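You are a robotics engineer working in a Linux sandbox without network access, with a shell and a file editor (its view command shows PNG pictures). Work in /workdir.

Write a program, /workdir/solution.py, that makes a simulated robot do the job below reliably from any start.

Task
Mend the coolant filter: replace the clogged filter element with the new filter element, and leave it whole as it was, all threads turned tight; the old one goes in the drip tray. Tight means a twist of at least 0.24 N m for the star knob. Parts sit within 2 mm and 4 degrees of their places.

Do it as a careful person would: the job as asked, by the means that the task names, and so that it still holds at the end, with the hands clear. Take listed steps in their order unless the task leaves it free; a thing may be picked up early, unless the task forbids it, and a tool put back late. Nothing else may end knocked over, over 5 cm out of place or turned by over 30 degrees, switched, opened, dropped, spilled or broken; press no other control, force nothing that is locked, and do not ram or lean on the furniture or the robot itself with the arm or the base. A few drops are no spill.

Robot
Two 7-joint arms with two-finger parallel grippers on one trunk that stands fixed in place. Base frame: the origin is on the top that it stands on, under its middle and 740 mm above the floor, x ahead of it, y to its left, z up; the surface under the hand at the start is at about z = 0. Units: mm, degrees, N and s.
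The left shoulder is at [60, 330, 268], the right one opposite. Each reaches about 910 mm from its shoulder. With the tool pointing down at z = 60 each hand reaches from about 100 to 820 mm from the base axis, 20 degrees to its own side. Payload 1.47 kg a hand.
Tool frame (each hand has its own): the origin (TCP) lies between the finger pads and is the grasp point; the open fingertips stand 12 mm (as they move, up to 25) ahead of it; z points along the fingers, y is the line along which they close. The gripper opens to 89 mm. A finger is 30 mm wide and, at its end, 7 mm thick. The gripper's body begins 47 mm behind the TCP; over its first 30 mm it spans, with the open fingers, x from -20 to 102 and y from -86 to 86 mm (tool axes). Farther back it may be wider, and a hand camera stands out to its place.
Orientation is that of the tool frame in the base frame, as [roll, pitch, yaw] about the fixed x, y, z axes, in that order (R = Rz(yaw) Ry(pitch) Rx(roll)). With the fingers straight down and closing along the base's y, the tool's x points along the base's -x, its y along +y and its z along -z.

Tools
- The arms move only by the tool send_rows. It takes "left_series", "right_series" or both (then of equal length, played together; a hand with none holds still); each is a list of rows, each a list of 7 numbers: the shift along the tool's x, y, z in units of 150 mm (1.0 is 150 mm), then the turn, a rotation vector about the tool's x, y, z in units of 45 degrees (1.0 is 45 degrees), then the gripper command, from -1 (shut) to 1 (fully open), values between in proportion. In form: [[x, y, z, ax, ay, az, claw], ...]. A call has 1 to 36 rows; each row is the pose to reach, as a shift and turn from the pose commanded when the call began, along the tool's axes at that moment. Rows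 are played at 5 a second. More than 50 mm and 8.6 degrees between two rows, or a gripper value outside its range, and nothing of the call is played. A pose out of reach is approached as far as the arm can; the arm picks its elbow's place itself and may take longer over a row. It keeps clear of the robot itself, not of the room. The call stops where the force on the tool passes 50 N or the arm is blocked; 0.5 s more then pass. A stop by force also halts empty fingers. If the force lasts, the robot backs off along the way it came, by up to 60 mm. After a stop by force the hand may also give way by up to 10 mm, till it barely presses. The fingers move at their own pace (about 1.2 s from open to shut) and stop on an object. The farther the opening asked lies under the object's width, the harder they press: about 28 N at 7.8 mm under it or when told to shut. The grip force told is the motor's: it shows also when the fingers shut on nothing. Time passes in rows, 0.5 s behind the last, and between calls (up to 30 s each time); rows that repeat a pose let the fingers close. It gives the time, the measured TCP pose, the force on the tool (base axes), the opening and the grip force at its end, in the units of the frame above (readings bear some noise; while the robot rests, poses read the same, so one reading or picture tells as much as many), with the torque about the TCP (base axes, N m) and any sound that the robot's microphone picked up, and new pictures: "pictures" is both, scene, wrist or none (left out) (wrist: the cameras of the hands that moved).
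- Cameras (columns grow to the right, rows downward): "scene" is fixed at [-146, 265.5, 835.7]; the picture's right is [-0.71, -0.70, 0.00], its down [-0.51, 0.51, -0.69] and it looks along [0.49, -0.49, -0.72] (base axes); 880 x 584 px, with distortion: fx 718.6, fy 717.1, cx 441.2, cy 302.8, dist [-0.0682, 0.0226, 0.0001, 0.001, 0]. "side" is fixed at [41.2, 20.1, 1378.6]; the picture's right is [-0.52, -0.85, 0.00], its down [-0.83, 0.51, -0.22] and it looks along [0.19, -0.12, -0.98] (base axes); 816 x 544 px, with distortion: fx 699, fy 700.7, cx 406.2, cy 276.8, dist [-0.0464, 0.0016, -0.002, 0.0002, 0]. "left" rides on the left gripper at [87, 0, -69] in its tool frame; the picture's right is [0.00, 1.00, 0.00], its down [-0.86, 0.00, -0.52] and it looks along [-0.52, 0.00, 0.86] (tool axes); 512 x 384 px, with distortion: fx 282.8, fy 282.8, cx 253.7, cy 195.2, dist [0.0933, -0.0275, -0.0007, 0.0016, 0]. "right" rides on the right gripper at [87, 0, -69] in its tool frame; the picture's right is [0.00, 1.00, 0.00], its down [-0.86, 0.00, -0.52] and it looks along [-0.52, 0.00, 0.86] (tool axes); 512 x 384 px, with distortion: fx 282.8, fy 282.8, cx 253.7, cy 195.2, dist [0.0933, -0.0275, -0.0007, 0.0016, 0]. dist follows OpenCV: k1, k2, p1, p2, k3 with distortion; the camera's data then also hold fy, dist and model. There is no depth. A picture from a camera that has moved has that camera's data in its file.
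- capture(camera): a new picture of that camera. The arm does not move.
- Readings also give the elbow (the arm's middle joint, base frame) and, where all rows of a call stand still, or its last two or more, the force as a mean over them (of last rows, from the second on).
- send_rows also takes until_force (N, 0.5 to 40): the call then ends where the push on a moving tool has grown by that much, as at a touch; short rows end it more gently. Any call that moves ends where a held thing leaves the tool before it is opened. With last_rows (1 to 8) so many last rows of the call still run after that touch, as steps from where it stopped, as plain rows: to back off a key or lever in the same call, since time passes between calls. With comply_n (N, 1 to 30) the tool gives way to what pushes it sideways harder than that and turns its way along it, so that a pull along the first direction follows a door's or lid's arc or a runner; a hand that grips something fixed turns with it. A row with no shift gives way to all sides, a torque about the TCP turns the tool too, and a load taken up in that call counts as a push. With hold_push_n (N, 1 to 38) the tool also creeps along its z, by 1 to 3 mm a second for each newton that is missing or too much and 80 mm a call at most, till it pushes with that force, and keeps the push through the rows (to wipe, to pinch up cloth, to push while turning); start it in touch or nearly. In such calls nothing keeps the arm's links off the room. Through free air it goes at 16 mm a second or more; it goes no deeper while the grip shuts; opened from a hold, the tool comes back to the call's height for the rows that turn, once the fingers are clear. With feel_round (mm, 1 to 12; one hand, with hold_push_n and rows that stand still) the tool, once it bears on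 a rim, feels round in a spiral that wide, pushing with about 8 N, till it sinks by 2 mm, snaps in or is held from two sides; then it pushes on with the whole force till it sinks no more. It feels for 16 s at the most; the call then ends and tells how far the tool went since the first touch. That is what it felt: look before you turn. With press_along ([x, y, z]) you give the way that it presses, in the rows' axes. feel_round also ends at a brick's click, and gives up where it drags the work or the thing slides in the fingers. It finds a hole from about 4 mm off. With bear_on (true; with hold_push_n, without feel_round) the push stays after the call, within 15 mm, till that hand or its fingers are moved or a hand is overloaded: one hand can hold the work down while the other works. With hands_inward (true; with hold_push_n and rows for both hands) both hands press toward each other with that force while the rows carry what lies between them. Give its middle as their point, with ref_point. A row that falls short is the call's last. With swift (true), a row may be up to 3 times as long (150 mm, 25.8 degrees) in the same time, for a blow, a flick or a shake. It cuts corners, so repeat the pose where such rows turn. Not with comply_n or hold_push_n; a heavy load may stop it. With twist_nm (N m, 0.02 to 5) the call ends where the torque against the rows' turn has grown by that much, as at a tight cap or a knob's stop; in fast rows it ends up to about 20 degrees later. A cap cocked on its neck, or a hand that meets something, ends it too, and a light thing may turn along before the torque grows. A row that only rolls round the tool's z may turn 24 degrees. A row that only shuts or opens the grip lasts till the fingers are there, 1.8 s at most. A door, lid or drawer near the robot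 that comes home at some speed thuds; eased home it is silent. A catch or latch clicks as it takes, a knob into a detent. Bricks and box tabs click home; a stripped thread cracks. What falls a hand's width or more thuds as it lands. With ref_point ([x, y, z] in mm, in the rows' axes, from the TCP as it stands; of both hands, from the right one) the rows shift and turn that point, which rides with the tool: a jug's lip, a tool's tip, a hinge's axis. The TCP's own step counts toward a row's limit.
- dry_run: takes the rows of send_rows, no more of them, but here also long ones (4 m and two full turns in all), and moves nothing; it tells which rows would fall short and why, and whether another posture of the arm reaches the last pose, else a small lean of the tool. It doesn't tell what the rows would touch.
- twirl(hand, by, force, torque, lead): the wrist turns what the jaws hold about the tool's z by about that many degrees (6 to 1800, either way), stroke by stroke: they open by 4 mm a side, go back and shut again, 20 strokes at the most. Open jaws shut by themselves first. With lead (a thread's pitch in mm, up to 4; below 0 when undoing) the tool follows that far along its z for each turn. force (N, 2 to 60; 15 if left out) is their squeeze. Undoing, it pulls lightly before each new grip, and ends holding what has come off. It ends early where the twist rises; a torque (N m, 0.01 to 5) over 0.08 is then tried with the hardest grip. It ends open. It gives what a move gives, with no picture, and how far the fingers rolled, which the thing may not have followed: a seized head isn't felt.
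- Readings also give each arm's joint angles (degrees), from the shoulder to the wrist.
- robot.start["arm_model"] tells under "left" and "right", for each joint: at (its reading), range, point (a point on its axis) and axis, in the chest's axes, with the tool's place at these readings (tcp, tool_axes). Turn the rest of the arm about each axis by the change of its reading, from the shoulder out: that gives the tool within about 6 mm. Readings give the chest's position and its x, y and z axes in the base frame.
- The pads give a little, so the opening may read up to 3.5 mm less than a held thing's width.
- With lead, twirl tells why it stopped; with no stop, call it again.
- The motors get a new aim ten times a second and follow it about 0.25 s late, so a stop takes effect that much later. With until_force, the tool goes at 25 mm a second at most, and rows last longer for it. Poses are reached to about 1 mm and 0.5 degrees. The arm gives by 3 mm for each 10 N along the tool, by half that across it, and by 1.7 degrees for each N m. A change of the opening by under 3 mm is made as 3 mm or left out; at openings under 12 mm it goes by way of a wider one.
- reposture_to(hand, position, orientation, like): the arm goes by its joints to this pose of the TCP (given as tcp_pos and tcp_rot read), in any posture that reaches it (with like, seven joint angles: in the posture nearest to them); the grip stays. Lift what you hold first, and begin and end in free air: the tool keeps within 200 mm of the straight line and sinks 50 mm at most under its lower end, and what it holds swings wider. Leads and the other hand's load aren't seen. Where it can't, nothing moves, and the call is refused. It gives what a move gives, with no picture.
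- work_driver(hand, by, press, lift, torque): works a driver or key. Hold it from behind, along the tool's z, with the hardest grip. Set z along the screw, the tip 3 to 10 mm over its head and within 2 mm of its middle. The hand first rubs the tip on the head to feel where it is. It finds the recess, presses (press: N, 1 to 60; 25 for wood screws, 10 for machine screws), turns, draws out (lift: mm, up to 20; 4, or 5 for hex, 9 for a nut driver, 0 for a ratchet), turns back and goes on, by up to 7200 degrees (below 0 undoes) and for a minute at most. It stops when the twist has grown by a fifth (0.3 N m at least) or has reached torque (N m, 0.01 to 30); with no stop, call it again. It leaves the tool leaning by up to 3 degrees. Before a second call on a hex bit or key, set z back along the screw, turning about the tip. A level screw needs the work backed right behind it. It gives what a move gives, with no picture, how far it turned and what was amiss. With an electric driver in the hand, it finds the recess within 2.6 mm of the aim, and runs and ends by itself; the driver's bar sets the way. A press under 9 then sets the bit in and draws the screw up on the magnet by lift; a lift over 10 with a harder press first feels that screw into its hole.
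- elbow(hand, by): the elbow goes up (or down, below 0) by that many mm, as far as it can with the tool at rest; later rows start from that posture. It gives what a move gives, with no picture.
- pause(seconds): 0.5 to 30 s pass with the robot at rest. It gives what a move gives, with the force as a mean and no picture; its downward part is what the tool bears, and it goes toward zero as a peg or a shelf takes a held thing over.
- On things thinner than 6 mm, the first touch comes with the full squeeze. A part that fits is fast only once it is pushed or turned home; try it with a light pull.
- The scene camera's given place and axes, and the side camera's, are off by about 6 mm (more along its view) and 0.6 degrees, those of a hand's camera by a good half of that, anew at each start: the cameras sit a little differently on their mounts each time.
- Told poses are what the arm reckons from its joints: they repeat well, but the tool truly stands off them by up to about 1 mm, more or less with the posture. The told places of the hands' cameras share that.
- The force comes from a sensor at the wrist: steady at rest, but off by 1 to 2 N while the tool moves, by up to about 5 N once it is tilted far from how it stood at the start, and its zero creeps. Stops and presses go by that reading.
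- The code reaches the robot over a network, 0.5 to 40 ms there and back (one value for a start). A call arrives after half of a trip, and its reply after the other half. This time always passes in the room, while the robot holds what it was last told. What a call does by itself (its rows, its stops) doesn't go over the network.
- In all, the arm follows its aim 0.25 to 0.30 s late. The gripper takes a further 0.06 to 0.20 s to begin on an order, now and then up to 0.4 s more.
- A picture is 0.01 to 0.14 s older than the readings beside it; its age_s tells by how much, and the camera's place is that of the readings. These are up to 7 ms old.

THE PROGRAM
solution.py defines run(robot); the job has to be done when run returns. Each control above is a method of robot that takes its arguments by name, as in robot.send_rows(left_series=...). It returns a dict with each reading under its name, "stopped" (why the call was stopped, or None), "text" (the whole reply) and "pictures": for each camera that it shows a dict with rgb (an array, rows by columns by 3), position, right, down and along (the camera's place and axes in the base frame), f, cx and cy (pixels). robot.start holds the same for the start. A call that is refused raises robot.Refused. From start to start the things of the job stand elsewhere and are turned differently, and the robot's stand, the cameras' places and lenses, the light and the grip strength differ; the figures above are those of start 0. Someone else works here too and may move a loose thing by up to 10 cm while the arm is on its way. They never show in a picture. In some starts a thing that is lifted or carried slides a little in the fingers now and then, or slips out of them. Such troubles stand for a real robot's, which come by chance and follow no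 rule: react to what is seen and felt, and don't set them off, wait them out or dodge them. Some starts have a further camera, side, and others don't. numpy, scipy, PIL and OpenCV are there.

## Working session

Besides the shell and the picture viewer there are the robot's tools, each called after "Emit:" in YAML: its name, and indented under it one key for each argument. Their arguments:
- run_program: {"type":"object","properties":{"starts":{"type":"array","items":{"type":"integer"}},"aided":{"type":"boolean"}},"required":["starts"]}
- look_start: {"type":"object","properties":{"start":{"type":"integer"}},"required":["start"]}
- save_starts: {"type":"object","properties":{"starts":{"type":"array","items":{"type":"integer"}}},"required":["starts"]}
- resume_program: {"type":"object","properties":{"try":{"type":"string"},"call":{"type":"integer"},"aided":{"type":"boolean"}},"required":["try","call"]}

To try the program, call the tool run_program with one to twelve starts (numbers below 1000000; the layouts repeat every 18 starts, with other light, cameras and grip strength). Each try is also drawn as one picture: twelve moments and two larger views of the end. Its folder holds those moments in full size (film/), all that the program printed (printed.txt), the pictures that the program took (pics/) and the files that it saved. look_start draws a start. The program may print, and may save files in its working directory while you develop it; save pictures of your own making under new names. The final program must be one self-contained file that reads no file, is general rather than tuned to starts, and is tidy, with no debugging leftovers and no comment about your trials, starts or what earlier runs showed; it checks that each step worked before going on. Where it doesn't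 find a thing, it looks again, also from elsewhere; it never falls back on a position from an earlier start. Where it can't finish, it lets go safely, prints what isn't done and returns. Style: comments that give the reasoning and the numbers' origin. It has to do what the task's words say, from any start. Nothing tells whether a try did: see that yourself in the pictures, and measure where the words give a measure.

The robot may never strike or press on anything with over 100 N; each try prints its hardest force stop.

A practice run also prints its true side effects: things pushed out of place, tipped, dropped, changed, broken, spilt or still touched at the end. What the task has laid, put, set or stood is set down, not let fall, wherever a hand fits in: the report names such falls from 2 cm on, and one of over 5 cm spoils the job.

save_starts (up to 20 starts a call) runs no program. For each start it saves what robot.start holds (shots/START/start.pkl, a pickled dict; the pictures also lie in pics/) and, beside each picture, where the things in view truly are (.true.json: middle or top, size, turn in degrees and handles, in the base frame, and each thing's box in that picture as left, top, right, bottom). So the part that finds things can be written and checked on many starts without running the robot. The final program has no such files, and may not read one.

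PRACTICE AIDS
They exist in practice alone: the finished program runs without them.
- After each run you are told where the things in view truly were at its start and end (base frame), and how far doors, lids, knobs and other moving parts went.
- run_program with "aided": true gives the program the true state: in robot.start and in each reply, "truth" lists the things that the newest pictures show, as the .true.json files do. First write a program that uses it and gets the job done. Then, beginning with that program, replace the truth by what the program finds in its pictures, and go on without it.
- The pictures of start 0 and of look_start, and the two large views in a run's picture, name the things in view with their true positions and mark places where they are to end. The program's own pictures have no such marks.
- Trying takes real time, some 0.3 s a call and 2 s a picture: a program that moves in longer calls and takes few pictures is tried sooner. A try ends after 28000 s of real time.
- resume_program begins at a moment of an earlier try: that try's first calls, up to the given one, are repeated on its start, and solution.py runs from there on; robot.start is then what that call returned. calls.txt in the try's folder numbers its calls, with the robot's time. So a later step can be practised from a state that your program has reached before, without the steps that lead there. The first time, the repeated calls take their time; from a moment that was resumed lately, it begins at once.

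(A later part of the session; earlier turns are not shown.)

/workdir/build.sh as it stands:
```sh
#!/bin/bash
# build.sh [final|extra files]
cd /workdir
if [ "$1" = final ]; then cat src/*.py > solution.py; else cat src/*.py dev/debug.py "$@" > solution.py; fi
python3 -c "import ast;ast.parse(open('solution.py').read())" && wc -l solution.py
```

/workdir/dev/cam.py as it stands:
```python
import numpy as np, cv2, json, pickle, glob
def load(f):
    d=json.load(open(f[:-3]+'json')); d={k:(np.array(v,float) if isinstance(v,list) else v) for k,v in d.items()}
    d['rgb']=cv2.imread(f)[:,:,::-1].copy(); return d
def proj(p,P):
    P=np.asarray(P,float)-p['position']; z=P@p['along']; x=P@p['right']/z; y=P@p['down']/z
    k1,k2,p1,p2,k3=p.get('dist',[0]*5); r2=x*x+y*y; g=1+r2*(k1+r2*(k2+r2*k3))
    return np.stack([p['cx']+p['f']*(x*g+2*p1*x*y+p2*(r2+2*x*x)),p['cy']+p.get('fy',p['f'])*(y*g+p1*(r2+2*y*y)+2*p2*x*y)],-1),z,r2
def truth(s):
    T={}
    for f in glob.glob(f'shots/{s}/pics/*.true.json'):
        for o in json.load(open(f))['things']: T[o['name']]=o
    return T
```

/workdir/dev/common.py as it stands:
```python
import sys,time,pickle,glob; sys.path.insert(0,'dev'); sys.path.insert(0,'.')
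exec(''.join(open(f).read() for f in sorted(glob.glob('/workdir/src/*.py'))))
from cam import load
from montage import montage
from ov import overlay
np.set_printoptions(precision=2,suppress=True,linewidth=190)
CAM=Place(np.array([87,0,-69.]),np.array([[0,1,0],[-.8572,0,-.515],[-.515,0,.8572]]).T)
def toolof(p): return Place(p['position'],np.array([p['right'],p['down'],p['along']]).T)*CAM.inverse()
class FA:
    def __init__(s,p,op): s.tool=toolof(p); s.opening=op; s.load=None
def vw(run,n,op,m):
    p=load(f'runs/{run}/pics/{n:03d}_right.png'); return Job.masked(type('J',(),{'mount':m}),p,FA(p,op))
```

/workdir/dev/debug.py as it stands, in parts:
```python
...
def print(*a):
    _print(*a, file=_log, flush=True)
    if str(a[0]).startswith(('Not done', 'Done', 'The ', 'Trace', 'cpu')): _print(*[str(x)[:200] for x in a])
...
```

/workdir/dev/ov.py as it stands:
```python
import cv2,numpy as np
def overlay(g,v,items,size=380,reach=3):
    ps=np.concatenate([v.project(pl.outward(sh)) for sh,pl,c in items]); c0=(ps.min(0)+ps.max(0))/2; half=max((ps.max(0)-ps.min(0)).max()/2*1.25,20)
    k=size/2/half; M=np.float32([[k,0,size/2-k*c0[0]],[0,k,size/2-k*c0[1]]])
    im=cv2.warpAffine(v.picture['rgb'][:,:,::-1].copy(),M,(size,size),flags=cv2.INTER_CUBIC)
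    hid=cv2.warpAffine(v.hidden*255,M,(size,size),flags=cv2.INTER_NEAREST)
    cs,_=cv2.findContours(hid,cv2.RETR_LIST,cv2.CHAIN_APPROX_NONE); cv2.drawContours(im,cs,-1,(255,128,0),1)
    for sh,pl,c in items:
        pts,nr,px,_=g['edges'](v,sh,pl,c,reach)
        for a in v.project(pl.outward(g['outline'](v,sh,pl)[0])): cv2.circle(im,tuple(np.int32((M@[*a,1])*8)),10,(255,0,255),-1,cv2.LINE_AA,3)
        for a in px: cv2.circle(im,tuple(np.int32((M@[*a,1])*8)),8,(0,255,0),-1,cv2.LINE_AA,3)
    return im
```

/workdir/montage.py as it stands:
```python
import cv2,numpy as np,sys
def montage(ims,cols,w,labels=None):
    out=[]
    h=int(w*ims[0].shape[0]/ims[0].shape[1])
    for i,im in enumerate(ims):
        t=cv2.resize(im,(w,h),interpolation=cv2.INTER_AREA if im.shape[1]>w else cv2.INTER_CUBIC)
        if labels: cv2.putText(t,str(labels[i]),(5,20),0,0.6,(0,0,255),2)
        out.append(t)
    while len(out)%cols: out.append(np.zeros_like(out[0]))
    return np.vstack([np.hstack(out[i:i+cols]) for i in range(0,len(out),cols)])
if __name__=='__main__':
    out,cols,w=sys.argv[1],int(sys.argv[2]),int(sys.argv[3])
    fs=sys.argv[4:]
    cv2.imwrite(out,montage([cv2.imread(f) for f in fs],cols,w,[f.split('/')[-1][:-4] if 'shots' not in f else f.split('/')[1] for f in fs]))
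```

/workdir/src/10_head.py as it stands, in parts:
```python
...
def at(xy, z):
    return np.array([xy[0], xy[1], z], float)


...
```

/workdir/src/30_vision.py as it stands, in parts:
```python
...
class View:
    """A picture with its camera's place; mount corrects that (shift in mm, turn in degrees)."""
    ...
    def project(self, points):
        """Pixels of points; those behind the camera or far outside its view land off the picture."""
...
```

Emit:
run_program:
  starts: [2016,2035,2054,2073,2092,2111,2130,2149,2168,2187,2206,2225]

```text
start 2016: the program ran to its end; ended at 907 s after 514 calls; force stops 0; side effects: none; picture: runs/039_start2016/film.png
truly, at the start (base frame, mm): new filter element middle [221.0, -162.0, 28.0], turned 152.0 degrees; filter housing middle [180.0, -10.0, 71.0], turned -90.0 degrees; sealing collar middle [180.0, -10.0, 116.0], turned -90.0 degrees; star knob middle [180.0, -10.0, 132.0], turned -90.0 degrees; tray top [481.0, -351.0, 4.0], turned -94.0 degrees; leaflet middle [499.0, -16.0, 133.0], turned -80.0 degrees; drip tray middle [481.0, -351.0, 15.0], turned -94.0 degrees
truly, at the end (base frame, mm): new filter element middle [180.0, -10.0, 64.0], turned -168.0 degrees; filter housing middle [180.0, -10.0, 71.0], turned -96.0 degrees; sealing collar middle [180.0, -10.0, 117.0], turned -89.0 degrees; star knob middle [180.0, -10.0, 132.0], turned -47.0 degrees; clogged filter element middle [483.0, -358.0, 32.0], turned -150.0 degrees; tray top [481.0, -351.0, 4.0], turned -94.0 degrees; leaflet middle [499.0, -16.0, 133.0], turned -80.0 degrees
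Finding the things
Taking the star knob off
Taking the sealing collar off
Taking the filter housing off
Taking the pressure plate off
Putting the clogged element in the tray
Fitting the new element
Fitting the pressure plate
Fitting the filter housing
Fitting the sealing collar
Screwing the star knob tight
Done: the new element is in, the knob is tight and the clogged element is in the tray.

start 2035: the program ran to its end; ended at 846 s after 457 calls; force stops 0; side effects: none; picture: runs/039_start2035/film.png
truly, at the start (base frame, mm): new filter element middle [152.0, 147.0, 28.0], turned 66.0 degrees; filter housing middle [230.0, 140.0, 71.0], turned -90.0 degrees; sealing collar middle [230.0, 140.0, 116.0], turned -90.0 degrees; star knob middle [230.0, 140.0, 132.0], turned -90.0 degrees; tray top [457.0, -250.0, 4.0], turned -90.0 degrees; leaflet middle [475.0, 221.0, 133.0], turned -81.0 degrees; drip tray middle [457.0, -250.0, 15.0], turned -90.0 degrees
truly, at the end (base frame, mm): new filter element middle [230.0, 140.0, 64.0], turned -35.0 degrees; filter housing middle [230.0, 140.0, 71.0], turned -99.0 degrees; star knob middle [230.0, 140.0, 132.0], turned -25.0 degrees; clogged filter element middle [463.0, -251.0, 32.0], turned -110.0 degrees; tray top [457.0, -250.0, 4.0], turned -90.0 degrees; leaflet middle [475.0, 221.0, 133.0], turned -81.0 degrees
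Finding the things
Taking the star knob off
Taking the sealing collar off
Taking the filter housing off
Taking the pressure plate off
Putting the clogged element in the tray
Fitting the new element
Fitting the pressure plate
Fitting the filter housing
Fitting the sealing collar
Screwing the star knob tight
Done: the new element is in, the knob is tight and the clogged element is in the tray.

start 2054: the program ran to its end; ended at 850 s after 467 calls; force stops 0; side effects: none; picture: runs/039_start2054/film.png
truly, at the start (base frame, mm): new filter element middle [366.0, 119.0, 28.0], turned -142.0 degrees; filter housing middle [230.0, 140.0, 71.0], turned -90.0 degrees; sealing collar middle [230.0, 140.0, 116.0], turned -90.0 degrees; star knob middle [230.0, 140.0, 132.0], turned -90.0 degrees; tray top [446.0, -247.0, 4.0], turned -102.0 degrees; leaflet middle [549.0, 215.0, 133.0], turned -91.0 degrees; drip tray middle [446.0, -247.0, 15.0], turned -102.0 degrees
truly, at the end (base frame, mm): new filter element middle [230.0, 140.0, 64.0], turned -122.0 degrees; filter housing middle [230.0, 140.0, 71.0], turned -91.0 degrees; sealing collar middle [230.0, 140.0, 117.0], turned -89.0 degrees; star knob middle [230.0, 140.0, 132.0], turned -28.0 degrees; clogged filter element middle [453.0, -247.0, 32.0], turned -170.0 degrees; tray top [446.0, -247.0, 4.0], turned -102.0 degrees; leaflet middle [549.0, 215.0, 133.0], turned -91.0 degrees
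Finding the things
Taking the star knob off
Taking the sealing collar off
Taking the filter housing off
Taking the pressure plate off
Putting the clogged element in the tray
Fitting the new element
Fitting the pressure plate
Fitting the filter housing
Fitting the sealing collar
Screwing the star knob tight
Done: the new element is in, the knob is tight and the clogged element is in the tray.

start 2073: the program ran to its end; ended at 827 s after 452 calls; force stops 0; side effects: none; picture: runs/039_start2073/film.png
truly, at the start (base frame, mm): new filter element middle [327.0, 100.0, 28.0], turned 120.0 degrees; filter housing middle [230.0, 140.0, 71.0], turned -90.0 degrees; sealing collar middle [230.0, 140.0, 116.0], turned -90.0 degrees; star knob middle [230.0, 140.0, 132.0], turned -90.0 degrees; tray top [612.0, -201.0, 4.0], turned -74.0 degrees; leaflet middle [559.0, 139.0, 133.0], turned -103.0 degrees; drip tray middle [612.0, -201.0, 15.0], turned -74.0 degrees
truly, at the end (base frame, mm): new filter element middle [230.0, 140.0, 64.0], turned 179.0 degrees; filter housing middle [230.0, 140.0, 71.0], turned -80.0 degrees; sealing collar middle [230.0, 140.0, 117.0], turned -80.0 degrees; star knob middle [230.0, 140.0, 132.0], turned -24.0 degrees; tray top [612.0, -201.0, 4.0], turned -74.0 degrees; leaflet middle [559.0, 139.0, 133.0], turned -103.0 degrees
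Finding the things
Taking the star knob off
Taking the sealing collar off
Taking the filter housing off
Taking the pressure plate off
Putting the clogged element in the tray
Fitting the new element
Fitting the pressure plate
Fitting the filter housing
Fitting the sealing collar
Screwing the star knob tight
Done: the new element is in, the knob is tight and the clogged element is in the tray.

start 2092: the program ran to its end; ended at 851 s after 465 calls; force stops 0; side effects: none; picture: runs/039_start2092/film.png
truly, at the start (base frame, mm): new filter element middle [337.0, 109.0, 28.0], turned -145.0 degrees; filter housing middle [180.0, 190.0, 71.0], turned -90.0 degrees; sealing collar middle [180.0, 190.0, 116.0], turned -90.0 degrees; star knob middle [180.0, 190.0, 132.0], turned -90.0 degrees; tray top [444.0, -237.0, 4.0], turned -93.0 degrees; leaflet middle [516.0, 246.0, 133.0], turned -86.0 degrees; drip tray middle [444.0, -237.0, 15.0], turned -93.0 degrees
truly, at the end (base frame, mm): new filter element middle [180.0, 190.0, 64.0], turned -104.0 degrees; filter housing middle [180.0, 190.0, 71.0], turned -100.0 degrees; sealing collar middle [180.0, 190.0, 117.0], turned -71.0 degrees; star knob middle [180.0, 190.0, 132.0], turned -8.0 degrees; clogged filter element middle [444.0, -238.0, 32.0], turned -170.0 degrees; tray top [444.0, -237.0, 4.0], turned -93.0 degrees; leaflet middle [516.0, 246.0, 133.0], turned -86.0 degrees
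Finding the things
Taking the star knob off
Taking the sealing collar off
Taking the filter housing off
Taking the pressure plate off
Putting the clogged element in the tray
Fitting the new element
Fitting the pressure plate
Fitting the filter housing
Fitting the sealing collar
Screwing the star knob tight
Done: the new element is in, the knob is tight and the clogged element is in the tray.

start 2111: the program ran to its end; ended at 896 s after 499 calls; force stops 0; side effects: none; picture: runs/039_start2111/film.png
truly, at the start (base frame, mm): new filter element middle [229.0, 2.0, 28.0], turned 141.0 degrees; filter housing middle [230.0, 140.0, 71.0], turned -90.0 degrees; star knob middle [230.0, 140.0, 132.0], turned -90.0 degrees; tray top [449.0, -217.0, 4.0], turned -121.0 degrees; leaflet middle [493.0, 123.0, 133.0], turned -90.0 degrees; drip tray middle [449.0, -217.0, 15.0], turned -121.0 degrees
truly, at the end (base frame, mm): new filter element middle [230.0, 140.0, 64.0], turned 161.0 degrees; filter housing middle [230.0, 140.0, 71.0], turned -59.0 degrees; star knob middle [230.0, 140.0, 132.0], turned -46.0 degrees; clogged filter element middle [452.0, -213.0, 32.0], turned 170.0 degrees; tray top [449.0, -217.0, 4.0], turned -121.0 degrees; leaflet middle [493.0, 123.0, 133.0], turned -90.0 degrees
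Finding the things
Taking the star knob off
Taking the sealing collar off
Taking the filter housing off
Taking the pressure plate off
Putting the clogged element in the tray
Fitting the new element
Fitting the pressure plate
Fitting the filter housing
Fitting the sealing collar
Screwing the star knob tight
Done: the new element is in, the knob is tight and the clogged element is in the tray.

start 2130: the program ran to its end; ended at 810 s after 441 calls; force stops 0; side effects: none; picture: runs/039_start2130/film.png
truly, at the start (base frame, mm): new filter element middle [148.0, -184.0, 28.0], turned 83.0 degrees; filter housing middle [180.0, -60.0, 71.0], turned -90.0 degrees; sealing collar middle [180.0, -60.0, 116.0], turned -90.0 degrees; star knob middle [180.0, -60.0, 132.0], turned -90.0 degrees; tray top [379.0, -391.0, 4.0], turned -125.0 degrees; drip tray middle [379.0, -391.0, 15.0], turned -125.0 degrees; leaflet middle [499.0, -43.0, 133.0], turned -82.0 degrees
truly, at the end (base frame, mm): new filter element middle [180.0, -60.0, 64.0], turned 143.0 degrees; filter housing middle [180.0, -60.0, 71.0], turned -86.0 degrees; sealing collar middle [179.0, -60.0, 117.0], turned -104.0 degrees; star knob middle [180.0, -60.0, 132.0], turned -67.0 degrees; tray top [379.0, -391.0, 4.0], turned -125.0 degrees; leaflet middle [499.0, -43.0, 133.0], turned -82.0 degrees
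Finding the things
Taking the star knob off
Taking the sealing collar off
Taking the filter housing off
Taking the pressure plate off
Putting the clogged element in the tray
Fitting the new element
Fitting the pressure plate
Fitting the filter housing
Fitting the sealing collar
Screwing the star knob tight
Done: the new element is in, the knob is tight and the clogged element is in the tray.

start 2149: the program ran to its end; ended at 928 s after 527 calls; force stops 0; side effects: none; picture: runs/039_start2149/film.png
truly, at the start (base frame, mm): new filter element middle [222.0, -70.0, 28.0], turned 30.0 degrees; filter housing middle [230.0, 140.0, 71.0], turned -90.0 degrees; sealing collar middle [230.0, 140.0, 116.0], turned -90.0 degrees; star knob middle [230.0, 140.0, 132.0], turned -90.0 degrees; tray top [469.0, -108.0, 4.0], turned -104.0 degrees; leaflet middle [445.0, 278.0, 133.0], turned -106.0 degrees; drip tray middle [469.0, -108.0, 15.0], turned -104.0 degrees
truly, at the end (base frame, mm): new filter element middle [230.0, 140.0, 64.0], turned 90.0 degrees; filter housing middle [230.0, 140.0, 71.0], turned -62.0 degrees; sealing collar middle [230.0, 140.0, 117.0], turned -81.0 degrees; star knob middle [230.0, 140.0, 132.0], turned 30.0 degrees; clogged filter element middle [472.0, -106.0, 32.0], turned -21.0 degrees; tray top [469.0, -108.0, 4.0], turned -104.0 degrees; leaflet middle [445.0, 278.0, 133.0], turned -106.0 degrees; drip tray middle [469.0, -108.0, 15.0], turned -104.0 degrees
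Finding the things
Taking the star knob off
Taking the sealing collar off
Taking the filter housing off
Taking the pressure plate off
Putting the clogged element in the tray
Fitting the new element
Fitting the pressure plate
Fitting the filter housing
Fitting the sealing collar
Screwing the star knob tight
Done: the new element is in, the knob is tight and the clogged element is in the tray.

start 2168: the program ran to its end; ended at 816 s after 450 calls; force stops 1, the hardest at 50 N; side effects: none; picture: runs/039_start2168/film.png
truly, at the start (base frame, mm): new filter element middle [290.0, -309.0, 28.0], turned -116.0 degrees; filter housing middle [347.0, -233.0, 71.0], turned -45.0 degrees; sealing collar middle [347.0, -233.0, 116.0], turned -45.0 degrees; star knob middle [347.0, -233.0, 132.0], turned -45.0 degrees; tray top [524.0, -274.0, 4.0], turned -67.0 degrees; leaflet middle [576.0, 0.0, 133.0], turned -48.0 degrees; drip tray middle [524.0, -274.0, 15.0], turned -67.0 degrees
truly, at the end (base frame, mm): new filter element middle [346.0, -233.0, 64.0], turned 4.0 degrees; filter housing middle [347.0, -233.0, 71.0], turned -25.0 degrees; sealing collar middle [347.0, -234.0, 117.0], turned -45.0 degrees; star knob middle [347.0, -233.0, 132.0], turned 157.0 degrees; clogged filter element middle [524.0, -283.0, 32.0], turned -66.0 degrees; tray top [524.0, -274.0, 4.0], turned -67.0 degrees; drip tray middle [524.0, -274.0, 15.0], turned -67.0 degrees; leaflet middle [576.0, 0.0, 133.0], turned -48.0 degrees
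Finding the things
Taking the star knob off
Taking the sealing collar off
Taking the filter housing off
Taking the pressure plate off
Putting the clogged element in the tray
Fitting the new element
Fitting the pressure plate
Fitting the filter housing
Fitting the sealing collar
Screwing the star knob tight
Done: the new element is in, the knob is tight and the clogged element is in the tray.

start 2187: the program ran to its end; ended at 840 s after 442 calls; force stops 0; side effects: none; picture: runs/039_start2187/film.png
truly, at the start (base frame, mm): new filter element middle [100.0, -136.0, 28.0], turned 125.0 degrees; filter housing middle [180.0, -10.0, 71.0], turned -90.0 degrees; sealing collar middle [180.0, -10.0, 116.0], turned -90.0 degrees; star knob middle [180.0, -10.0, 132.0], turned -90.0 degrees; tray top [459.0, -401.0, 4.0], turned -66.0 degrees; leaflet middle [522.0, 75.0, 133.0], turned -87.0 degrees; drip tray middle [459.0, -401.0, 15.0], turned -66.0 degrees
truly, at the end (base frame, mm): new filter element middle [180.0, -10.0, 64.0], turned 144.0 degrees; filter housing middle [180.0, -10.0, 71.0], turned -91.0 degrees; sealing collar middle [181.0, -10.0, 117.0], turned -90.0 degrees; star knob middle [180.0, -10.0, 132.0], turned -58.0 degrees; clogged filter element middle [457.0, -398.0, 32.0], turned -151.0 degrees; tray top [459.0, -401.0, 4.0], turned -66.0 degrees; leaflet middle [522.0, 75.0, 133.0], turned -87.0 degrees
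Finding the things
Taking the star knob off
Taking the sealing collar off
Taking the filter housing off
Taking the pressure plate off
Putting the clogged element in the tray
Fitting the new element
Fitting the pressure plate
Fitting the filter housing
Fitting the sealing collar
Screwing the star knob tight
Done: the new element is in, the knob is tight and the clogged element is in the tray.

start 2206: the program ran to its end; ended at 805 s after 447 calls; force stops 0; side effects: none; picture: runs/039_start2206/film.png
truly, at the start (base frame, mm): new filter element middle [523.0, -256.0, 28.0], turned 141.0 degrees; filter housing middle [347.0, -233.0, 71.0], turned -45.0 degrees; sealing collar middle [347.0, -233.0, 116.0], turned -45.0 degrees; star knob middle [347.0, -233.0, 132.0], turned -45.0 degrees; tray top [770.0, -332.0, 4.0], turned -39.0 degrees; leaflet middle [611.0, -6.0, 133.0], turned -49.0 degrees
truly, at the end (base frame, mm): new filter element middle [346.0, -233.0, 64.0], turned 159.0 degrees; filter housing middle [347.0, -233.0, 71.0], turned -44.0 degrees; sealing collar middle [347.0, -234.0, 117.0], turned -56.0 degrees; star knob middle [347.0, -233.0, 132.0], turned 35.0 degrees; clogged filter element middle [770.0, -324.0, 32.0], turned 15.0 degrees; tray top [770.0, -332.0, 4.0], turned -39.0 degrees; leaflet middle [611.0, -6.0, 133.0], turned -49.0 degrees
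Finding the things
Taking the star knob off
Taking the sealing collar off
Taking the filter housing off
Taking the pressure plate off
Putting the clogged element in the tray
Fitting the new element
Fitting the pressure plate
Fitting the filter housing
Fitting the sealing collar
Screwing the star knob tight
Done: the new element is in, the knob is tight and the clogged element is in the tray.

start 2225: the program ran to its end; ended at 814 s after 441 calls; force stops 0; side effects: none; picture: runs/039_start2225/film.png
truly, at the start (base frame, mm): new filter element middle [220.0, -236.0, 28.0], turned 160.0 degrees; filter housing middle [180.0, -110.0, 71.0], turned -90.0 degrees; sealing collar middle [180.0, -110.0, 116.0], turned -90.0 degrees; star knob middle [180.0, -110.0, 132.0], turned -90.0 degrees; tray top [377.0, -464.0, 4.0], turned -88.0 degrees; drip tray middle [377.0, -464.0, 15.0], turned -88.0 degrees; leaflet middle [535.0, -81.0, 133.0], turned -97.0 degrees
truly, at the end (base frame, mm): new filter element middle [180.0, -110.0, 64.0], turned -141.0 degrees; filter housing middle [180.0, -110.0, 71.0], turned -99.0 degrees; sealing collar middle [180.0, -110.0, 117.0], turned -89.0 degrees; star knob middle [180.0, -110.0, 132.0], turned -65.0 degrees; clogged filter element middle [381.0, -455.0, 32.0], turned -90.0 degrees; tray top [377.0, -464.0, 4.0], turned -88.0 degrees; leaflet middle [535.0, -81.0, 133.0], turned -97.0 degrees
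Finding the things
Taking the star knob off
Taking the sealing collar off
Taking the filter housing off
Taking the pressure plate off
Putting the clogged element in the tray
Fitting the new element
Fitting the pressure plate
Fitting the filter housing
Fitting the sealing collar
Screwing the star knob tight
Done: the new element is in, the knob is tight and the clogged element is in the tray.
```

```bash
cd /workdir && ls runs/039_start2073/film runs/039_start2130/film | tr '\n' ' '; python3 - <<'EOF'
import glob
from PIL import Image
W=Image.new('RGB',(1500,700))
for r,s in enumerate((2073,2130)):
    fs=sorted(glob.glob(f'/workdir/runs/039_start{s}/film/*'))
    for i,f in enumerate(fs[-4:-1] if len(fs)>12 else fs[-3:]):
        m=Image.open(f).convert('RGB'); m.thumbnail((500,350)); W.paste(m,(i*500,r*350))
W.save('/tmp/m.png')
EOF
./build.sh
```

```text
runs/039_start2073/film: 00_0s.png 01_37s.png 02_61s.png 03_103s.png 04_147s.png 05_193s.png 06_276s.png 07_344s.png 08_476s.png 09_658s.png 10_730s.png 11_827s.png  runs/039_start2130/film: 00_0s.png 01_38s.png 02_68s.png 03_110s.png 04_139s.png 05_207s.png 06_262s.png 07_362s.png 08_448s.png 09_618s.png 10_730s.png 11_810s.png 1661 solution.py
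```

View /tmp/m.png

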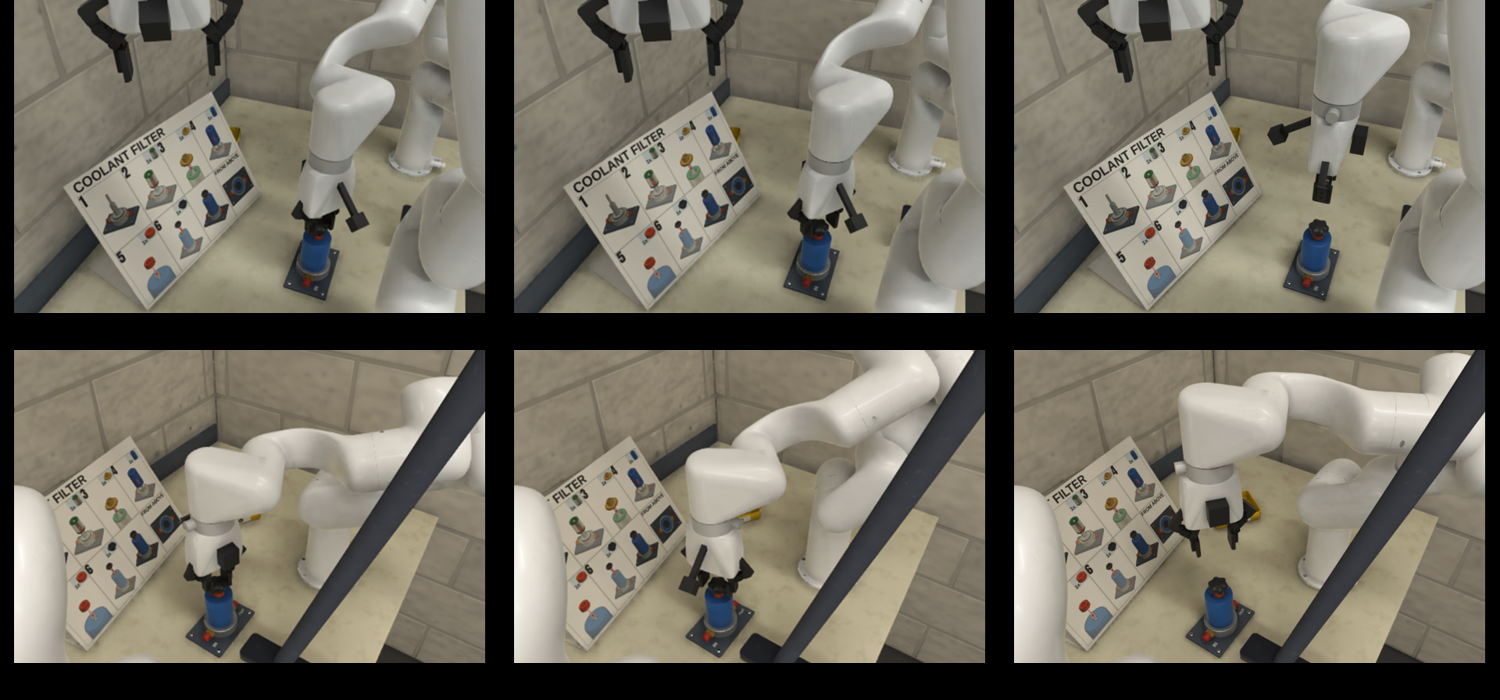

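Emit:
run_program:
  starts: [2168]
  aided: true

```text
start 2168: the program ran to its end; ended at 799 s after 449 calls; force stops 0; side effects: none; picture: runs/040_start2168/film.png
truly, at the start (base frame, mm): new filter element middle [290.0, -309.0, 28.0], turned -116.0 degrees; filter housing middle [347.0, -233.0, 71.0], turned -45.0 degrees; sealing collar middle [347.0, -233.0, 116.0], turned -45.0 degrees; star knob middle [347.0, -233.0, 132.0], turned -45.0 degrees; tray top [524.0, -274.0, 4.0], turned -67.0 degrees; leaflet middle [576.0, 0.0, 133.0], turned -48.0 degrees; drip tray middle [524.0, -274.0, 15.0], turned -67.0 degrees
truly, at the end (base frame, mm): new filter element middle [347.0, -233.0, 64.0], turned 4.0 degrees; filter housing middle [346.0, -234.0, 71.0], turned -25.0 degrees; sealing collar middle [347.0, -233.0, 117.0], turned -26.0 degrees; star knob middle [347.0, -233.0, 132.0], turned 36.0 degrees; clogged filter element middle [524.0, -283.0, 32.0], turned -66.0 degrees; tray top [524.0, -274.0, 4.0], turned -67.0 degrees; drip tray middle [524.0, -274.0, 15.0], turned -67.0 degrees; leaflet middle [576.0, 0.0, 133.0], turned -48.0 degrees
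Done: the new element is in, the knob is tight and the clogged element is in the tray.
cpu 15
```

```bash
cd /workdir && python3 - <<'EOF'
import difflib
def rd(r):
    L=[l.split() for l in open(f'runs/{r}/calls.txt') if l[0].isdigit()]
    t=[0]+[float(l[1]) for l in L]
    return [(int(l[0]),l[3],round(t[i+1]-t[i],1),t[i+1]) for i,l in enumerate(L)]
a,b=rd('039_start2168'),rd('040_start2168')
sm=difflib.SequenceMatcher(None,[(x[1],round(x[2]/1.5)) for x in a],[(x[1],round(x[2]/1.5)) for x in b],autojunk=False)
for tag,i1,i2,j1,j2 in sm.get_opcodes():
    if tag!='equal' and abs(sum(x[2] for x in a[i1:i2])-sum(x[2] for x in b[j1:j2]))>1.5: print(tag,[(x[0],x[1][:4],x[2]) for x in a[i1:i2]][:6],'|',[(x[0],x[1][:4],x[2]) for x in b[j1:j2]][:6])
EOF
grep "^>\|^ >\|^!" runs/040_start2168/log.txt | tr '\n' ';'; grep stroke runs/040_start2168/log.txt | cut -c1-130 | awk 'NR%2==1'
cat > /tmp/tr.py <<'EOF'
exec(open('dev/common.py').read())
from PIL import Image
W=Image.new('RGB',(1024,384))
for k,(s,xy) in enumerate(((2073,(612,-201)),(2130,(379,-391)))):
    best=None
    for f in sorted(glob.glob(f'runs/039_start{s}/pics/*_right.png')):
        v=View(load(f)); p=v.project(at(xy,30))[0]
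        if 60<p[0]<450 and 30<p[1]<260: best=f
    print(best); W.paste(Image.open(best),(512*k,0))
W.save('/tmp/m.png')
EOF
python3 /tmp/tr.py
```

```text
delete [(4, 'repo', 2.0), (5, 'send', 0.7), (6, 'repo', 2.7), (7, 'send', 0.7), (8, 'repo', 2.7), (9, 'send', 0.8)] | []
insert [] | [(10, 'repo', 1.3), (11, 'send', 0.7), (12, 'repo', 2.5), (13, 'send', 0.7), (14, 'repo', 2.5), (15, 'send', 0.7)]
delete [(34, 'send', 1.3), (35, 'send', 4.5), (36, 'send', 1.3), (37, 'send', 1.6), (38, 'send', 4.5), (39, 'send', 0.8)] | []
insert [] | [(99, 'send', 0.7), (100, 'send', 1.5), (101, 'send', 4.6), (102, 'send', 1.1), (103, 'send', 1.1), (104, 'send', 4.5)]
insert [] | [(121, 'send', 1.5), (122, 'send', 4.7), (123, 'send', 0.8), (124, 'send', 1.3), (125, 'send', 4.6), (126, 'send', 2.2)]
insert [] | [(129, 'repo', 1.8), (130, 'repo', 1.1), (131, 'repo', 1.2), (132, 'repo', 1.0), (133, 'repo', 1.3), (134, 'send', 0.7)]
delete [(150, 'send', 0.7), (151, 'send', 0.8), (152, 'send', 1.1), (153, 'send', 1.6), (154, 'send', 1.3), (155, 'repo', 2.6)] | []
replace [(263, 'repo', 2.0), (264, 'send', 0.7)] | [(257, 'repo', 2.6), (258, 'send', 1.5), (259, 'send', 1.4)]
delete [(314, 'send', 2.3)] | []
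insert [] | [(315, 'send', 2.5)]
replace [(322, 'send', 1.1), (323, 'send', 2.0), (324, 'send', 1.3), (325, 'send', 1.5), (326, 'send', 4.5), (327, 'send', 0.8)] | [(317, 'send', 0.7)]
delete [(333, 'send', 1.3), (334, 'send', 4.8), (335, 'send', 1.5), (336, 'send', 4.5), (337, 'send', 0.8)] | []
insert [] | [(385, 'send', 0.8), (386, 'send', 1.3), (387, 'send', 4.5), (388, 'send', 1.1), (389, 'send', 4.6)]
replace [(405, 'send', 0.7)] | [(393, 'send', 1.5), (394, 'send', 4.5), (395, 'send', 0.9), (396, 'send', 1.3), (397, 'send', 4.5)]
delete [(416, 'send', 0.7), (417, 'send', 0.7), (418, 'send', 0.8)] | []
insert [] | [(429, 'send', 0.8), (430, 'send', 0.7), (431, 'send', 0.7), (432, 'send', 0.8), (433, 'send', 0.7), (434, 'send', 0.8)]
> survey call 0;> calibrate call 3;> pick KNOB call 17; > unscrew call 23;> park call 128;> pick COLLAR call 138;> park call 148;> pick HOUSING call 159;> park call 169;> pick PLATE call 179;> park call 187;> pick OLD call 195;> discard call 203;> pick NEW call 212;> thread call 221;> pick PLATE call 235;> thread call 244;> pick HOUSING call 255;> thread call 264;> pick COLLAR call 277;> thread call 286;> pick KNOB call 298;> screw_on call 309; > start_thread call 309; > tighten call 397;   stroke 29 t50 119 P(347.5 -233.6 152.1 y-15 t0.2) op 34.3 F [-3.5  7.2  1.4] Tz -0.04 [  7 -28  11 156   6  52  29] 
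   stroke 41 t78 358 P(347.2 -233.6 152.9 y-16 t0.2) op 34.3 F [-4.2  6.8  1. ] Tz -0.04 [  7 -28  12 156   7  52  29] 
   stroke 53 t106 598 P(347.2 -233.7 154.6 y-16 t0.4) op 34.3 F [-4.9  6.1  1. ] Tz -0.03 [  7 -28  12 156   6  52  29] 
   stroke 65 t133 838 P(347.2 -233.7 155.1 y-16 t0.2) op 34.3 F [-4.6  3.2  3.3] Tz -0.04 [  7 -28  11 156   7  52  29] 
   stroke 77 t160 1078 P(347.5 -233.9 156.0 y-16 t0.4) op 34.3 F [-3.2  3.7  1.1] Tz -0.03 [  7 -28  12 156   6  53  29] 
   stroke 89 t187 1317 P(347.5 -233.7 157.0 y-16 t0.4) op 34.3 F [-4.3  3.1  3.1] Tz -0.04 [  7 -28  12 155   7  53  29] 
   stroke 101 t214 1557 P(347.7 -233.8 157.9 y-16 t0.2) op 34.3 F [-4.7  4.2  3. ] Tz 0.02 [  7 -28  11 155   7  53  29] 
   stroke 113 t241 1796 P(347.5 -233.8 157.9 y-16 t0.2) op 34.3 F [-3.6  2.7  1.5] Tz -0.05 [  7 -29  12 155   7  53  30] 
   stroke 125 t269 2036 P(347.2 -234.0 158.6 y-16 t0.3) op 34.3 F [-4.2  2.6  3.7] Tz -0.01 [  7 -29  11 155   7  53  29] 
   stroke 327 t583 240 P(347.0 -233.3 158.2 y-40 t0.3) op 34.3 F [-1.1  3.2 -0.1] Tz 0.02 [  4 -29  14 156   9  53  51] 
   stroke 337 t608 480 P(346.5 -233.5 156.8 y-40 t0.4) op 34.3 F [-4.1  4.4  0. ] Tz 0.03 [  5 -29  14 156   9  53  51] 
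   stroke 347 t633 720 P(346.3 -233.1 156.7 y-40 t0.5) op 34.3 F [-5.4  2.8  1.5] Tz 0.02 [  4 -29  15 156   9  53  51] 
   stroke 357 t658 960 P(346.6 -233.4 156.6 y-40 t0.4) op 34.3 F [-4.5  2.9  2.1] Tz 0.04 [  3 -29  16 156  10  53  51] 
   stroke 367 t683 1200 P(347.1 -233.4 155.1 y-41 t0.4) op 34.3 F [-4.4  1.5  2.2] Tz 0.04 [  2 -29  16 156  10  53  51] 
   stroke 377 t708 1440 P(346.6 -233.3 153.9 y-41 t0.4) op 34.3 F [-3.4  4.1  1.1] Tz 0.04 [  2 -29  17 156  10  52  52] 
   stroke 387 t733 1680 P(347.2 -233.4 153.3 y-41 t0.2) op 34.3 F [-0.8  3.9  0.4] Tz 0.04 [  2 -29  17 156  10  52  52] 
   stroke 397 t758 1911 P(346.5 -233.2 153.0 y-33 t0.2) op 34.3 F [-0.1  1.1  0.2] Tz -0.09 [  3 -29  16 156  10  52  44] stopped 
runs/039_start2073/pics/255_right.png
runs/039_start2130/pics/239_right.png
```

View /tmp/m.png

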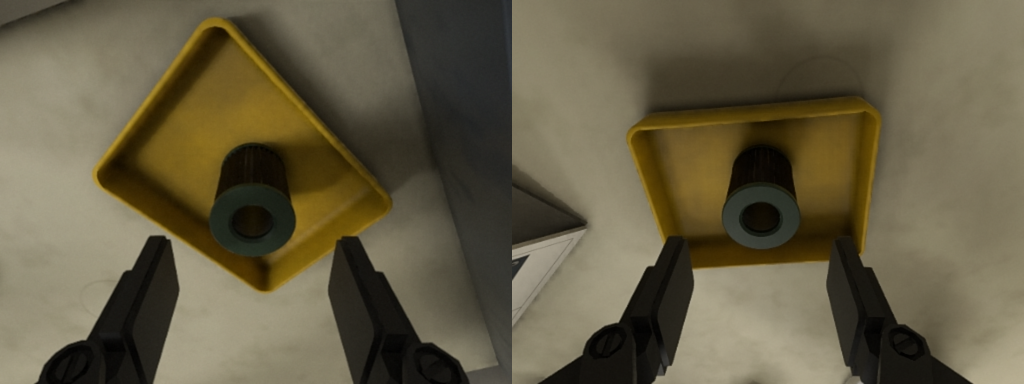

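```bash
cd /workdir && python3 - <<'EOF'
def rd(r):
    L=[l.split() for l in open(f'runs/{r}/calls.txt') if l[0].isdigit()]
    t=[0]+[float(l[1]) for l in L]
    return [(int(l[0]),l[3],round(t[i+1]-t[i],1),t[i+1]) for i,l in enumerate(L)]
for r in ('039_start2168','040_start2168'):
    a=rd(r); print(r)
    for lo,hi in ((18,40),(108,165),(300,335)): print(' '.join('%d%s%.1f'%(x[0],x[1][0],x[2]) for x in a[lo:hi])); print()
EOF
head -3 runs/039_start2168/calls.txt; ls runs/039_start2168
```

```text
039_start2168
19r2.6 20s0.7 21s0.8 22s0.7 23s1.5 24s1.3 25s4.5 26e1.1 27s0.8 28s1.3 29s4.5 30s1.2 31s1.5 32s4.5 33s0.8 34s1.3 35s4.5 36s1.3 37s1.6 38s4.5 39s0.8 40s1.3

109s1.6 110s4.5 111s0.8 112s1.3 113s4.5 114s1.2 115s1.6 116s4.5 117s0.8 118s1.3 119s4.5 120s1.2 121s1.3 122s4.6 123s0.7 124s1.3 125s4.7 126s1.2 127s1.6 128s4.5 129s0.7 130s1.3 131s4.6 132s2.1 133s0.7 134s1.0 135r1.8 136r1.1 137r1.2 138r1.0 139r1.3 140s0.7 141s1.6 142s2.4 143s1.3 144s1.2 145s0.9 146r2.2 147r0.9 148r1.3 149s0.9 150s0.7 151s0.8 152s1.1 153s1.6 154s1.3 155r2.6 156r1.1 157r1.9 158r1.0 159r1.0 160r0.9 161s0.8 162s1.5 163s2.7 164s1.2 165s1.1

301s1.0 302s1.1 303s1.4 304s0.7 305s1.1 306r1.6 307r1.7 308r1.0 309s0.7 310s2.1 311s0.7 312s0.8 313s1.5 314s2.3 315s1.1 316r2.1 317r1.7 318r1.0 319r1.1 320s1.3 321s2.2 322s1.1 323s2.0 324s1.3 325s1.5 326s4.5 327s0.8 328s1.3 329s4.5 330s1.1 331s4.7 332s0.7 333s1.3 334s4.8 335s1.5

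040_start2168
19r2.6 20s1.0 21s0.7 22s0.8 23s1.5 24s1.3 25s4.5 26e1.1 27s0.7 28s1.3 29s4.6 30s1.1 31s1.6 32s4.5 33s0.8 34s1.3 35s4.5 36s1.3 37s1.5 38s4.5 39s0.8 40s1.3

109s1.1 110s4.5 111s0.7 112s1.4 113s4.5 114s1.1 115s1.2 116s4.5 117s0.7 118s1.4 119s4.5 120s1.2 121s1.5 122s4.7 123s0.8 124s1.3 125s4.6 126s2.2 127s0.7 128s0.9 129r1.8 130r1.1 131r1.2 132r1.0 133r1.3 134s0.7 135s1.6 136s2.6 137s1.1 138s1.2 139s1.1 140r2.9 141r0.9 142r1.9 143s0.9 144s0.7 145s0.8 146s1.1 147s1.3 148s1.4 149r1.8 150r1.2 151r1.1 152r1.0 153r1.0 154r1.0 155s0.7 156s1.5 157s2.7 158s1.2 159s1.1 160s1.5 161r1.9 162r1.1 163r0.9 164s1.5 165s0.8

301r0.8 302r1.2 303s0.7 304s1.3 305s0.8 306s0.7 307s1.4 308s1.3 309s1.1 310r1.4 311r1.1 312r1.1 313r1.0 314s1.3 315s2.5 316s1.9 317s0.7 318s1.5 319s4.6 320s0.7 321s1.5 322s4.6 323s1.5 324s4.7 325s0.8 326s1.3 327s4.5 328s1.1 329s4.6 330s0.7 331s1.3 332s4.6 333s1.1 334s4.7 335s0.8

1 3.3 s reposture_to
2 4.8 s reposture_to
3 6.4 s reposture_to
calls.txt
film
film.png
pics
printed.txt
solution.py
```

```bash
cd /workdir && python3 - <<'EOF'
def rd(r):
    L=[l.split() for l in open(f'runs/{r}/calls.txt') if l[0].isdigit()]
    t=[0]+[float(l[1]) for l in L]
    return [(int(l[0]),l[3],round(t[i+1]-t[i],1),t[i+1]) for i,l in enumerate(L)]
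for r,o in (('039_start2168',0),('040_start2168',6)):
    a=rd(r); print(r)
    print(' '.join('%d%s%.1f'%(x[0],x[1][0],x[2]) for x in a[165-o:302-o])); print()
a=rd('039_start2168'); print(' '.join('%.1f'%(x[2]) for x in a[335:]));print(' '.join('%.1f'%(x[2]) for x in a[:110]))
EOF
cat > solution.py <<'EOF'
def run(robot):
    print([l for l in robot.start["text"].split("\n") if "stop" in l or "heard" in l], robot.start["right_tcp_pos"], robot.start["right_wrist_force"])
EOF
```

```text
039_start2168
166s1.3 167r1.8 168r1.2 169r0.9 170s1.5 171s0.7 172s0.8 173s1.7 174s1.9 175s2.7 176r1.8 177r1.2 178r1.1 179r0.9 180r1.0 181s0.8 182s1.5 183s2.8 184s1.1 185s1.1 186s1.3 187r1.8 188s1.2 189s0.7 190s0.7 191s1.2 192s1.3 193s1.7 194r1.5 195r1.1 196r1.2 197s0.7 198s1.6 199s2.5 200s1.4 201s1.1 202s1.3 203r2.2 204s1.5 205s0.7 206s0.8 207s1.5 208s2.1 209s2.5 210r1.3 211r1.1 212r0.9 213s0.8 214s1.9 215s2.7 216s1.1 217s1.4 218s0.7 219s0.7 220r3.1 221s0.7 222s1.5 223s0.7 224s0.8 225s1.7 226s1.9 227s1.1 228r1.9 229r1.3 230r1.3 231r1.1 232r1.0 233s1.2 234s7.7 235s1.1 236s1.2 237s6.3 238s1.0 239s1.1 240s2.5 241s0.7 242s1.2 243r2.3 244s0.8 245s1.4 246s0.7 247s0.8 248s1.1 249s1.3 250s1.1 251r1.2 252r1.1 253r1.0 254s1.3 255s2.3 256s1.2 257s6.2 258s1.0 259s1.4 260s1.7 261s0.7 262s1.4 263r2.0 264s0.7 265s1.4 266s0.7 267s0.8 268s1.9 269s1.9 270s1.1 271r1.3 272r0.9 273r1.0 274r1.3 275s1.3 276s7.7 277s5.8 278s1.2 279s3.8 280s1.1 281s1.1 282s2.8 283s0.7 284s1.4 285r1.8 286s0.7 287s1.4 288s0.7 289s0.8 290s1.3 291s1.3 292s1.1 293r1.2 294r1.0 295r1.0 296r1.0 297s1.4 298s2.2 299s1.3 300s4.6 301s1.0 302s1.1

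040_start2168
160s1.5 161r1.9 162r1.1 163r0.9 164s1.5 165s0.8 166s0.7 167s1.8 168s1.8 169s2.7 170r2.0 171r1.2 172r1.0 173r1.0 174r1.0 175s0.7 176s1.7 177s2.8 178s1.4 179s1.1 180s1.3 181r2.6 182s1.1 183s0.7 184s0.8 185s1.1 186s1.4 187s1.7 188r1.5 189r1.1 190r1.0 191s0.7 192s2.4 193s2.7 194s1.3 195s1.1 196s1.2 197r2.1 198s1.5 199s0.7 200s0.8 201s1.7 202s1.9 203s2.5 204r1.3 205r1.1 206r0.9 207s0.7 208s2.0 209s2.6 210s1.1 211s1.3 212s0.8 213s0.7 214r3.1 215s0.7 216s1.5 217s0.7 218s0.8 219s1.7 220s1.8 221s1.2 222r1.9 223r1.3 224r1.3 225r1.8 226r1.1 227s1.9 228s7.7 229s1.0 230s1.4 231s5.9 232s1.1 233s1.3 234s2.6 235s0.7 236s1.2 237r2.1 238s0.7 239s1.5 240s0.7 241s0.7 242s1.2 243s1.3 244s1.1 245r1.2 246r1.0 247r1.1 248s1.2 249s2.3 250s1.3 251s6.3 252s1.0 253s1.3 254s1.8 255s0.7 256s1.3 257r2.6 258s1.5 259s1.4 260s0.8 261s0.7 262s1.7 263s1.9 264s1.1 265r1.4 266r1.1 267r0.9 268r1.3 269s1.3 270s7.8 271s5.6 272s1.3 273s4.1 274s1.0 275s1.1 276s2.8 277s0.7 278s1.4 279r1.7 280s0.8 281s1.3 282s0.8 283s0.7 284s1.2 285s1.3 286s1.1 287r1.4 288r1.1 289r1.0 290r1.0 291s1.2 292s2.3 293s1.3 294s5.2 295s1.1 296s1.1

4.5 0.8 1.3 4.6 1.5 4.5 0.8 1.3 4.5 1.6 4.5 0.7 1.4 4.5 1.5 4.6 0.7 1.3 4.6 1.5 4.6 0.7 1.3 4.5 1.6 4.5 0.7 1.4 4.7 1.6 4.7 0.7 1.3 4.6 1.5 4.6 0.7 1.3 4.6 1.5 4.5 0.7 1.4 4.7 1.6 4.7 0.7 1.3 4.8 1.5 4.5 0.8 1.3 4.5 1.6 4.5 0.7 1.3 4.8 1.1 4.6 0.7 1.3 4.5 1.6 4.5 0.7 1.4 4.5 0.7 0.7 0.8 0.7 0.7 0.7 0.8 0.7 0.7 0.8 0.7 0.7 0.7 0.8 0.7 0.7 0.8 0.7 0.7 0.8 0.7 0.7 0.7 0.8 0.7 0.7 0.7 0.8 0.7 0.7 0.8 0.7 0.7 0.7 1.5 0.8 0.7 0.7 0.8 0.7 0.7 0.7 3.0 1.3 0.7 1.2
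3.3 1.5 1.6 2.0 0.7 2.7 0.7 2.7 0.8 1.3 0.8 2.4 0.7 2.5 0.8 2.4 0.7 2.3 2.6 0.7 0.8 0.7 1.5 1.3 4.5 1.1 0.8 1.3 4.5 1.2 1.5 4.5 0.8 1.3 4.5 1.3 1.6 4.5 0.8 1.3 4.5 1.2 1.5 4.5 0.9 1.5 4.6 1.2 1.5 4.6 0.7 1.3 4.5 1.3 1.6 4.5 0.8 1.3 4.5 1.3 1.5 4.7 0.8 1.3 4.7 1.2 1.5 4.5 0.8 1.3 4.7 1.1 1.4 4.5 0.7 1.4 4.5 1.3 1.1 4.5 0.8 1.3 4.5 1.3 1.5 4.8 0.7 1.3 4.6 1.2 1.6 4.5 0.8 1.3 4.5 1.2 1.5 4.5 0.8 1.3 4.7 1.3 1.6 4.5 0.8 1.3 4.5 1.3 1.6 4.5
```

Emit:
resume_program:
  try: "039_start2168"
  call: 439

```text
start 2168: the program ran to its end; ended at 804 s after 0 calls; force stops 1, the hardest at 50 N; side effects: cf knob is still touched; picture: runs/041_start2168/film.png
truly, at the start (base frame, mm): new filter element middle [290.0, -309.0, 28.0], turned -116.0 degrees; filter housing middle [347.0, -233.0, 71.0], turned -45.0 degrees; sealing collar middle [347.0, -233.0, 116.0], turned -45.0 degrees; star knob middle [347.0, -233.0, 132.0], turned -45.0 degrees; tray top [524.0, -274.0, 4.0], turned -67.0 degrees; leaflet middle [576.0, 0.0, 133.0], turned -48.0 degrees; drip tray middle [524.0, -274.0, 15.0], turned -67.0 degrees
truly, at the end (base frame, mm): new filter element middle [346.0, -233.0, 64.0], turned 4.0 degrees; filter housing middle [347.0, -233.0, 71.0], turned -25.0 degrees; sealing collar middle [347.0, -234.0, 117.0], turned -45.0 degrees; star knob middle [347.0, -233.0, 132.0], turned 159.0 degrees; clogged filter element middle [524.0, -283.0, 32.0], turned -66.0 degrees; tray top [524.0, -274.0, 4.0], turned -67.0 degrees; drip tray middle [524.0, -274.0, 15.0], turned -67.0 degrees; leaflet middle [576.0, 0.0, 133.0], turned -48.0 degrees
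['stops so far: 1, the hardest at 50 N'] [347.3, -233.8, 153.1] [7.3, 2.0, -5.4]
```

Emit:
resume_program:
  try: "039_start2168"
  call: 447

```text
start 2168: the program ran to its end; ended at 812 s after 0 calls; force stops 0; side effects: none; picture: runs/042_start2168/film.png
truly, at the start (base frame, mm): new filter element middle [290.0, -309.0, 28.0], turned -116.0 degrees; filter housing middle [347.0, -233.0, 71.0], turned -45.0 degrees; sealing collar middle [347.0, -233.0, 116.0], turned -45.0 degrees; star knob middle [347.0, -233.0, 132.0], turned -45.0 degrees; tray top [524.0, -274.0, 4.0], turned -67.0 degrees; leaflet middle [576.0, 0.0, 133.0], turned -48.0 degrees; drip tray middle [524.0, -274.0, 15.0], turned -67.0 degrees
truly, at the end (base frame, mm): filter housing middle [347.0, -233.0, 71.0], turned -25.0 degrees; sealing collar middle [347.0, -234.0, 117.0], turned -45.0 degrees; star knob middle [347.0, -233.0, 132.0], turned 157.0 degrees; clogged filter element middle [524.0, -283.0, 32.0], turned -66.0 degrees; tray top [524.0, -274.0, 4.0], turned -67.0 degrees; drip tray middle [524.0, -274.0, 15.0], turned -67.0 degrees; leaflet middle [576.0, 0.0, 133.0], turned -48.0 degrees
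['stops so far: 1, the hardest at 50 N'] [347.2, -233.8, 152.1] [-0.7, -0.1, 0.3]
```

Emit:
resume_program:
  try: "039_start2168"
  call: 404

```text
start 2168: the program ran to its end; ended at 778 s after 0 calls; force stops 1, the hardest at 50 N; side effects: cf knob is still touched; picture: runs/043_start2168/film.png
truly, at the start (base frame, mm): new filter element middle [290.0, -309.0, 28.0], turned -116.0 degrees; filter housing middle [347.0, -233.0, 71.0], turned -45.0 degrees; sealing collar middle [347.0, -233.0, 116.0], turned -45.0 degrees; star knob middle [347.0, -233.0, 132.0], turned -45.0 degrees; tray top [524.0, -274.0, 4.0], turned -67.0 degrees; leaflet middle [576.0, 0.0, 133.0], turned -48.0 degrees; drip tray middle [524.0, -274.0, 15.0], turned -67.0 degrees
truly, at the end (base frame, mm): new filter element middle [346.0, -233.0, 64.0], turned 4.0 degrees; filter housing middle [347.0, -233.0, 71.0], turned -25.0 degrees; sealing collar middle [347.0, -234.0, 117.0], turned -45.0 degrees; star knob middle [347.0, -233.0, 132.0], turned 176.0 degrees; clogged filter element middle [524.0, -283.0, 32.0], turned -66.0 degrees; tray top [524.0, -274.0, 4.0], turned -67.0 degrees; drip tray middle [524.0, -274.0, 15.0], turned -67.0 degrees; leaflet middle [576.0, 0.0, 133.0], turned -48.0 degrees
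['stops so far: 1, the hardest at 50 N', 'stopped in row 20 (right hand): the torque grew by the amount asked; the commanded pose is now the measured one'] [347.5, -233.7, 153.9] [-0.2, -0.2, 0.5]
```

Emit:
resume_program:
  try: "039_start2168"
  call: 134

```text
start 2168: the program ran to its end; ended at 290 s after 0 calls; force stops 0; side effects: cf knob is still touched; picture: runs/044_start2168/film.png
truly, at the start (base frame, mm): new filter element middle [290.0, -309.0, 28.0], turned -116.0 degrees; filter housing middle [347.0, -233.0, 71.0], turned -45.0 degrees; sealing collar middle [347.0, -233.0, 116.0], turned -45.0 degrees; star knob middle [347.0, -233.0, 132.0], turned -45.0 degrees; tray top [524.0, -274.0, 4.0], turned -67.0 degrees; leaflet middle [576.0, 0.0, 133.0], turned -48.0 degrees; drip tray middle [524.0, -274.0, 15.0], turned -67.0 degrees
truly, at the end (base frame, mm): new filter element middle [290.0, -309.0, 28.0], turned -116.0 degrees; filter housing middle [347.0, -233.0, 71.0], turned -45.0 degrees; sealing collar middle [347.0, -233.0, 117.0], turned -45.0 degrees; star knob middle [348.0, -235.0, 166.0], turned -44.0 degrees; tray top [524.0, -274.0, 4.0], turned -67.0 degrees; drip tray middle [524.0, -274.0, 15.0], turned -67.0 degrees; leaflet middle [576.0, 0.0, 133.0], turned -48.0 degrees
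[] [348.7, -235.3, 187.1] [-0.1, 0.1, -0.1]
```

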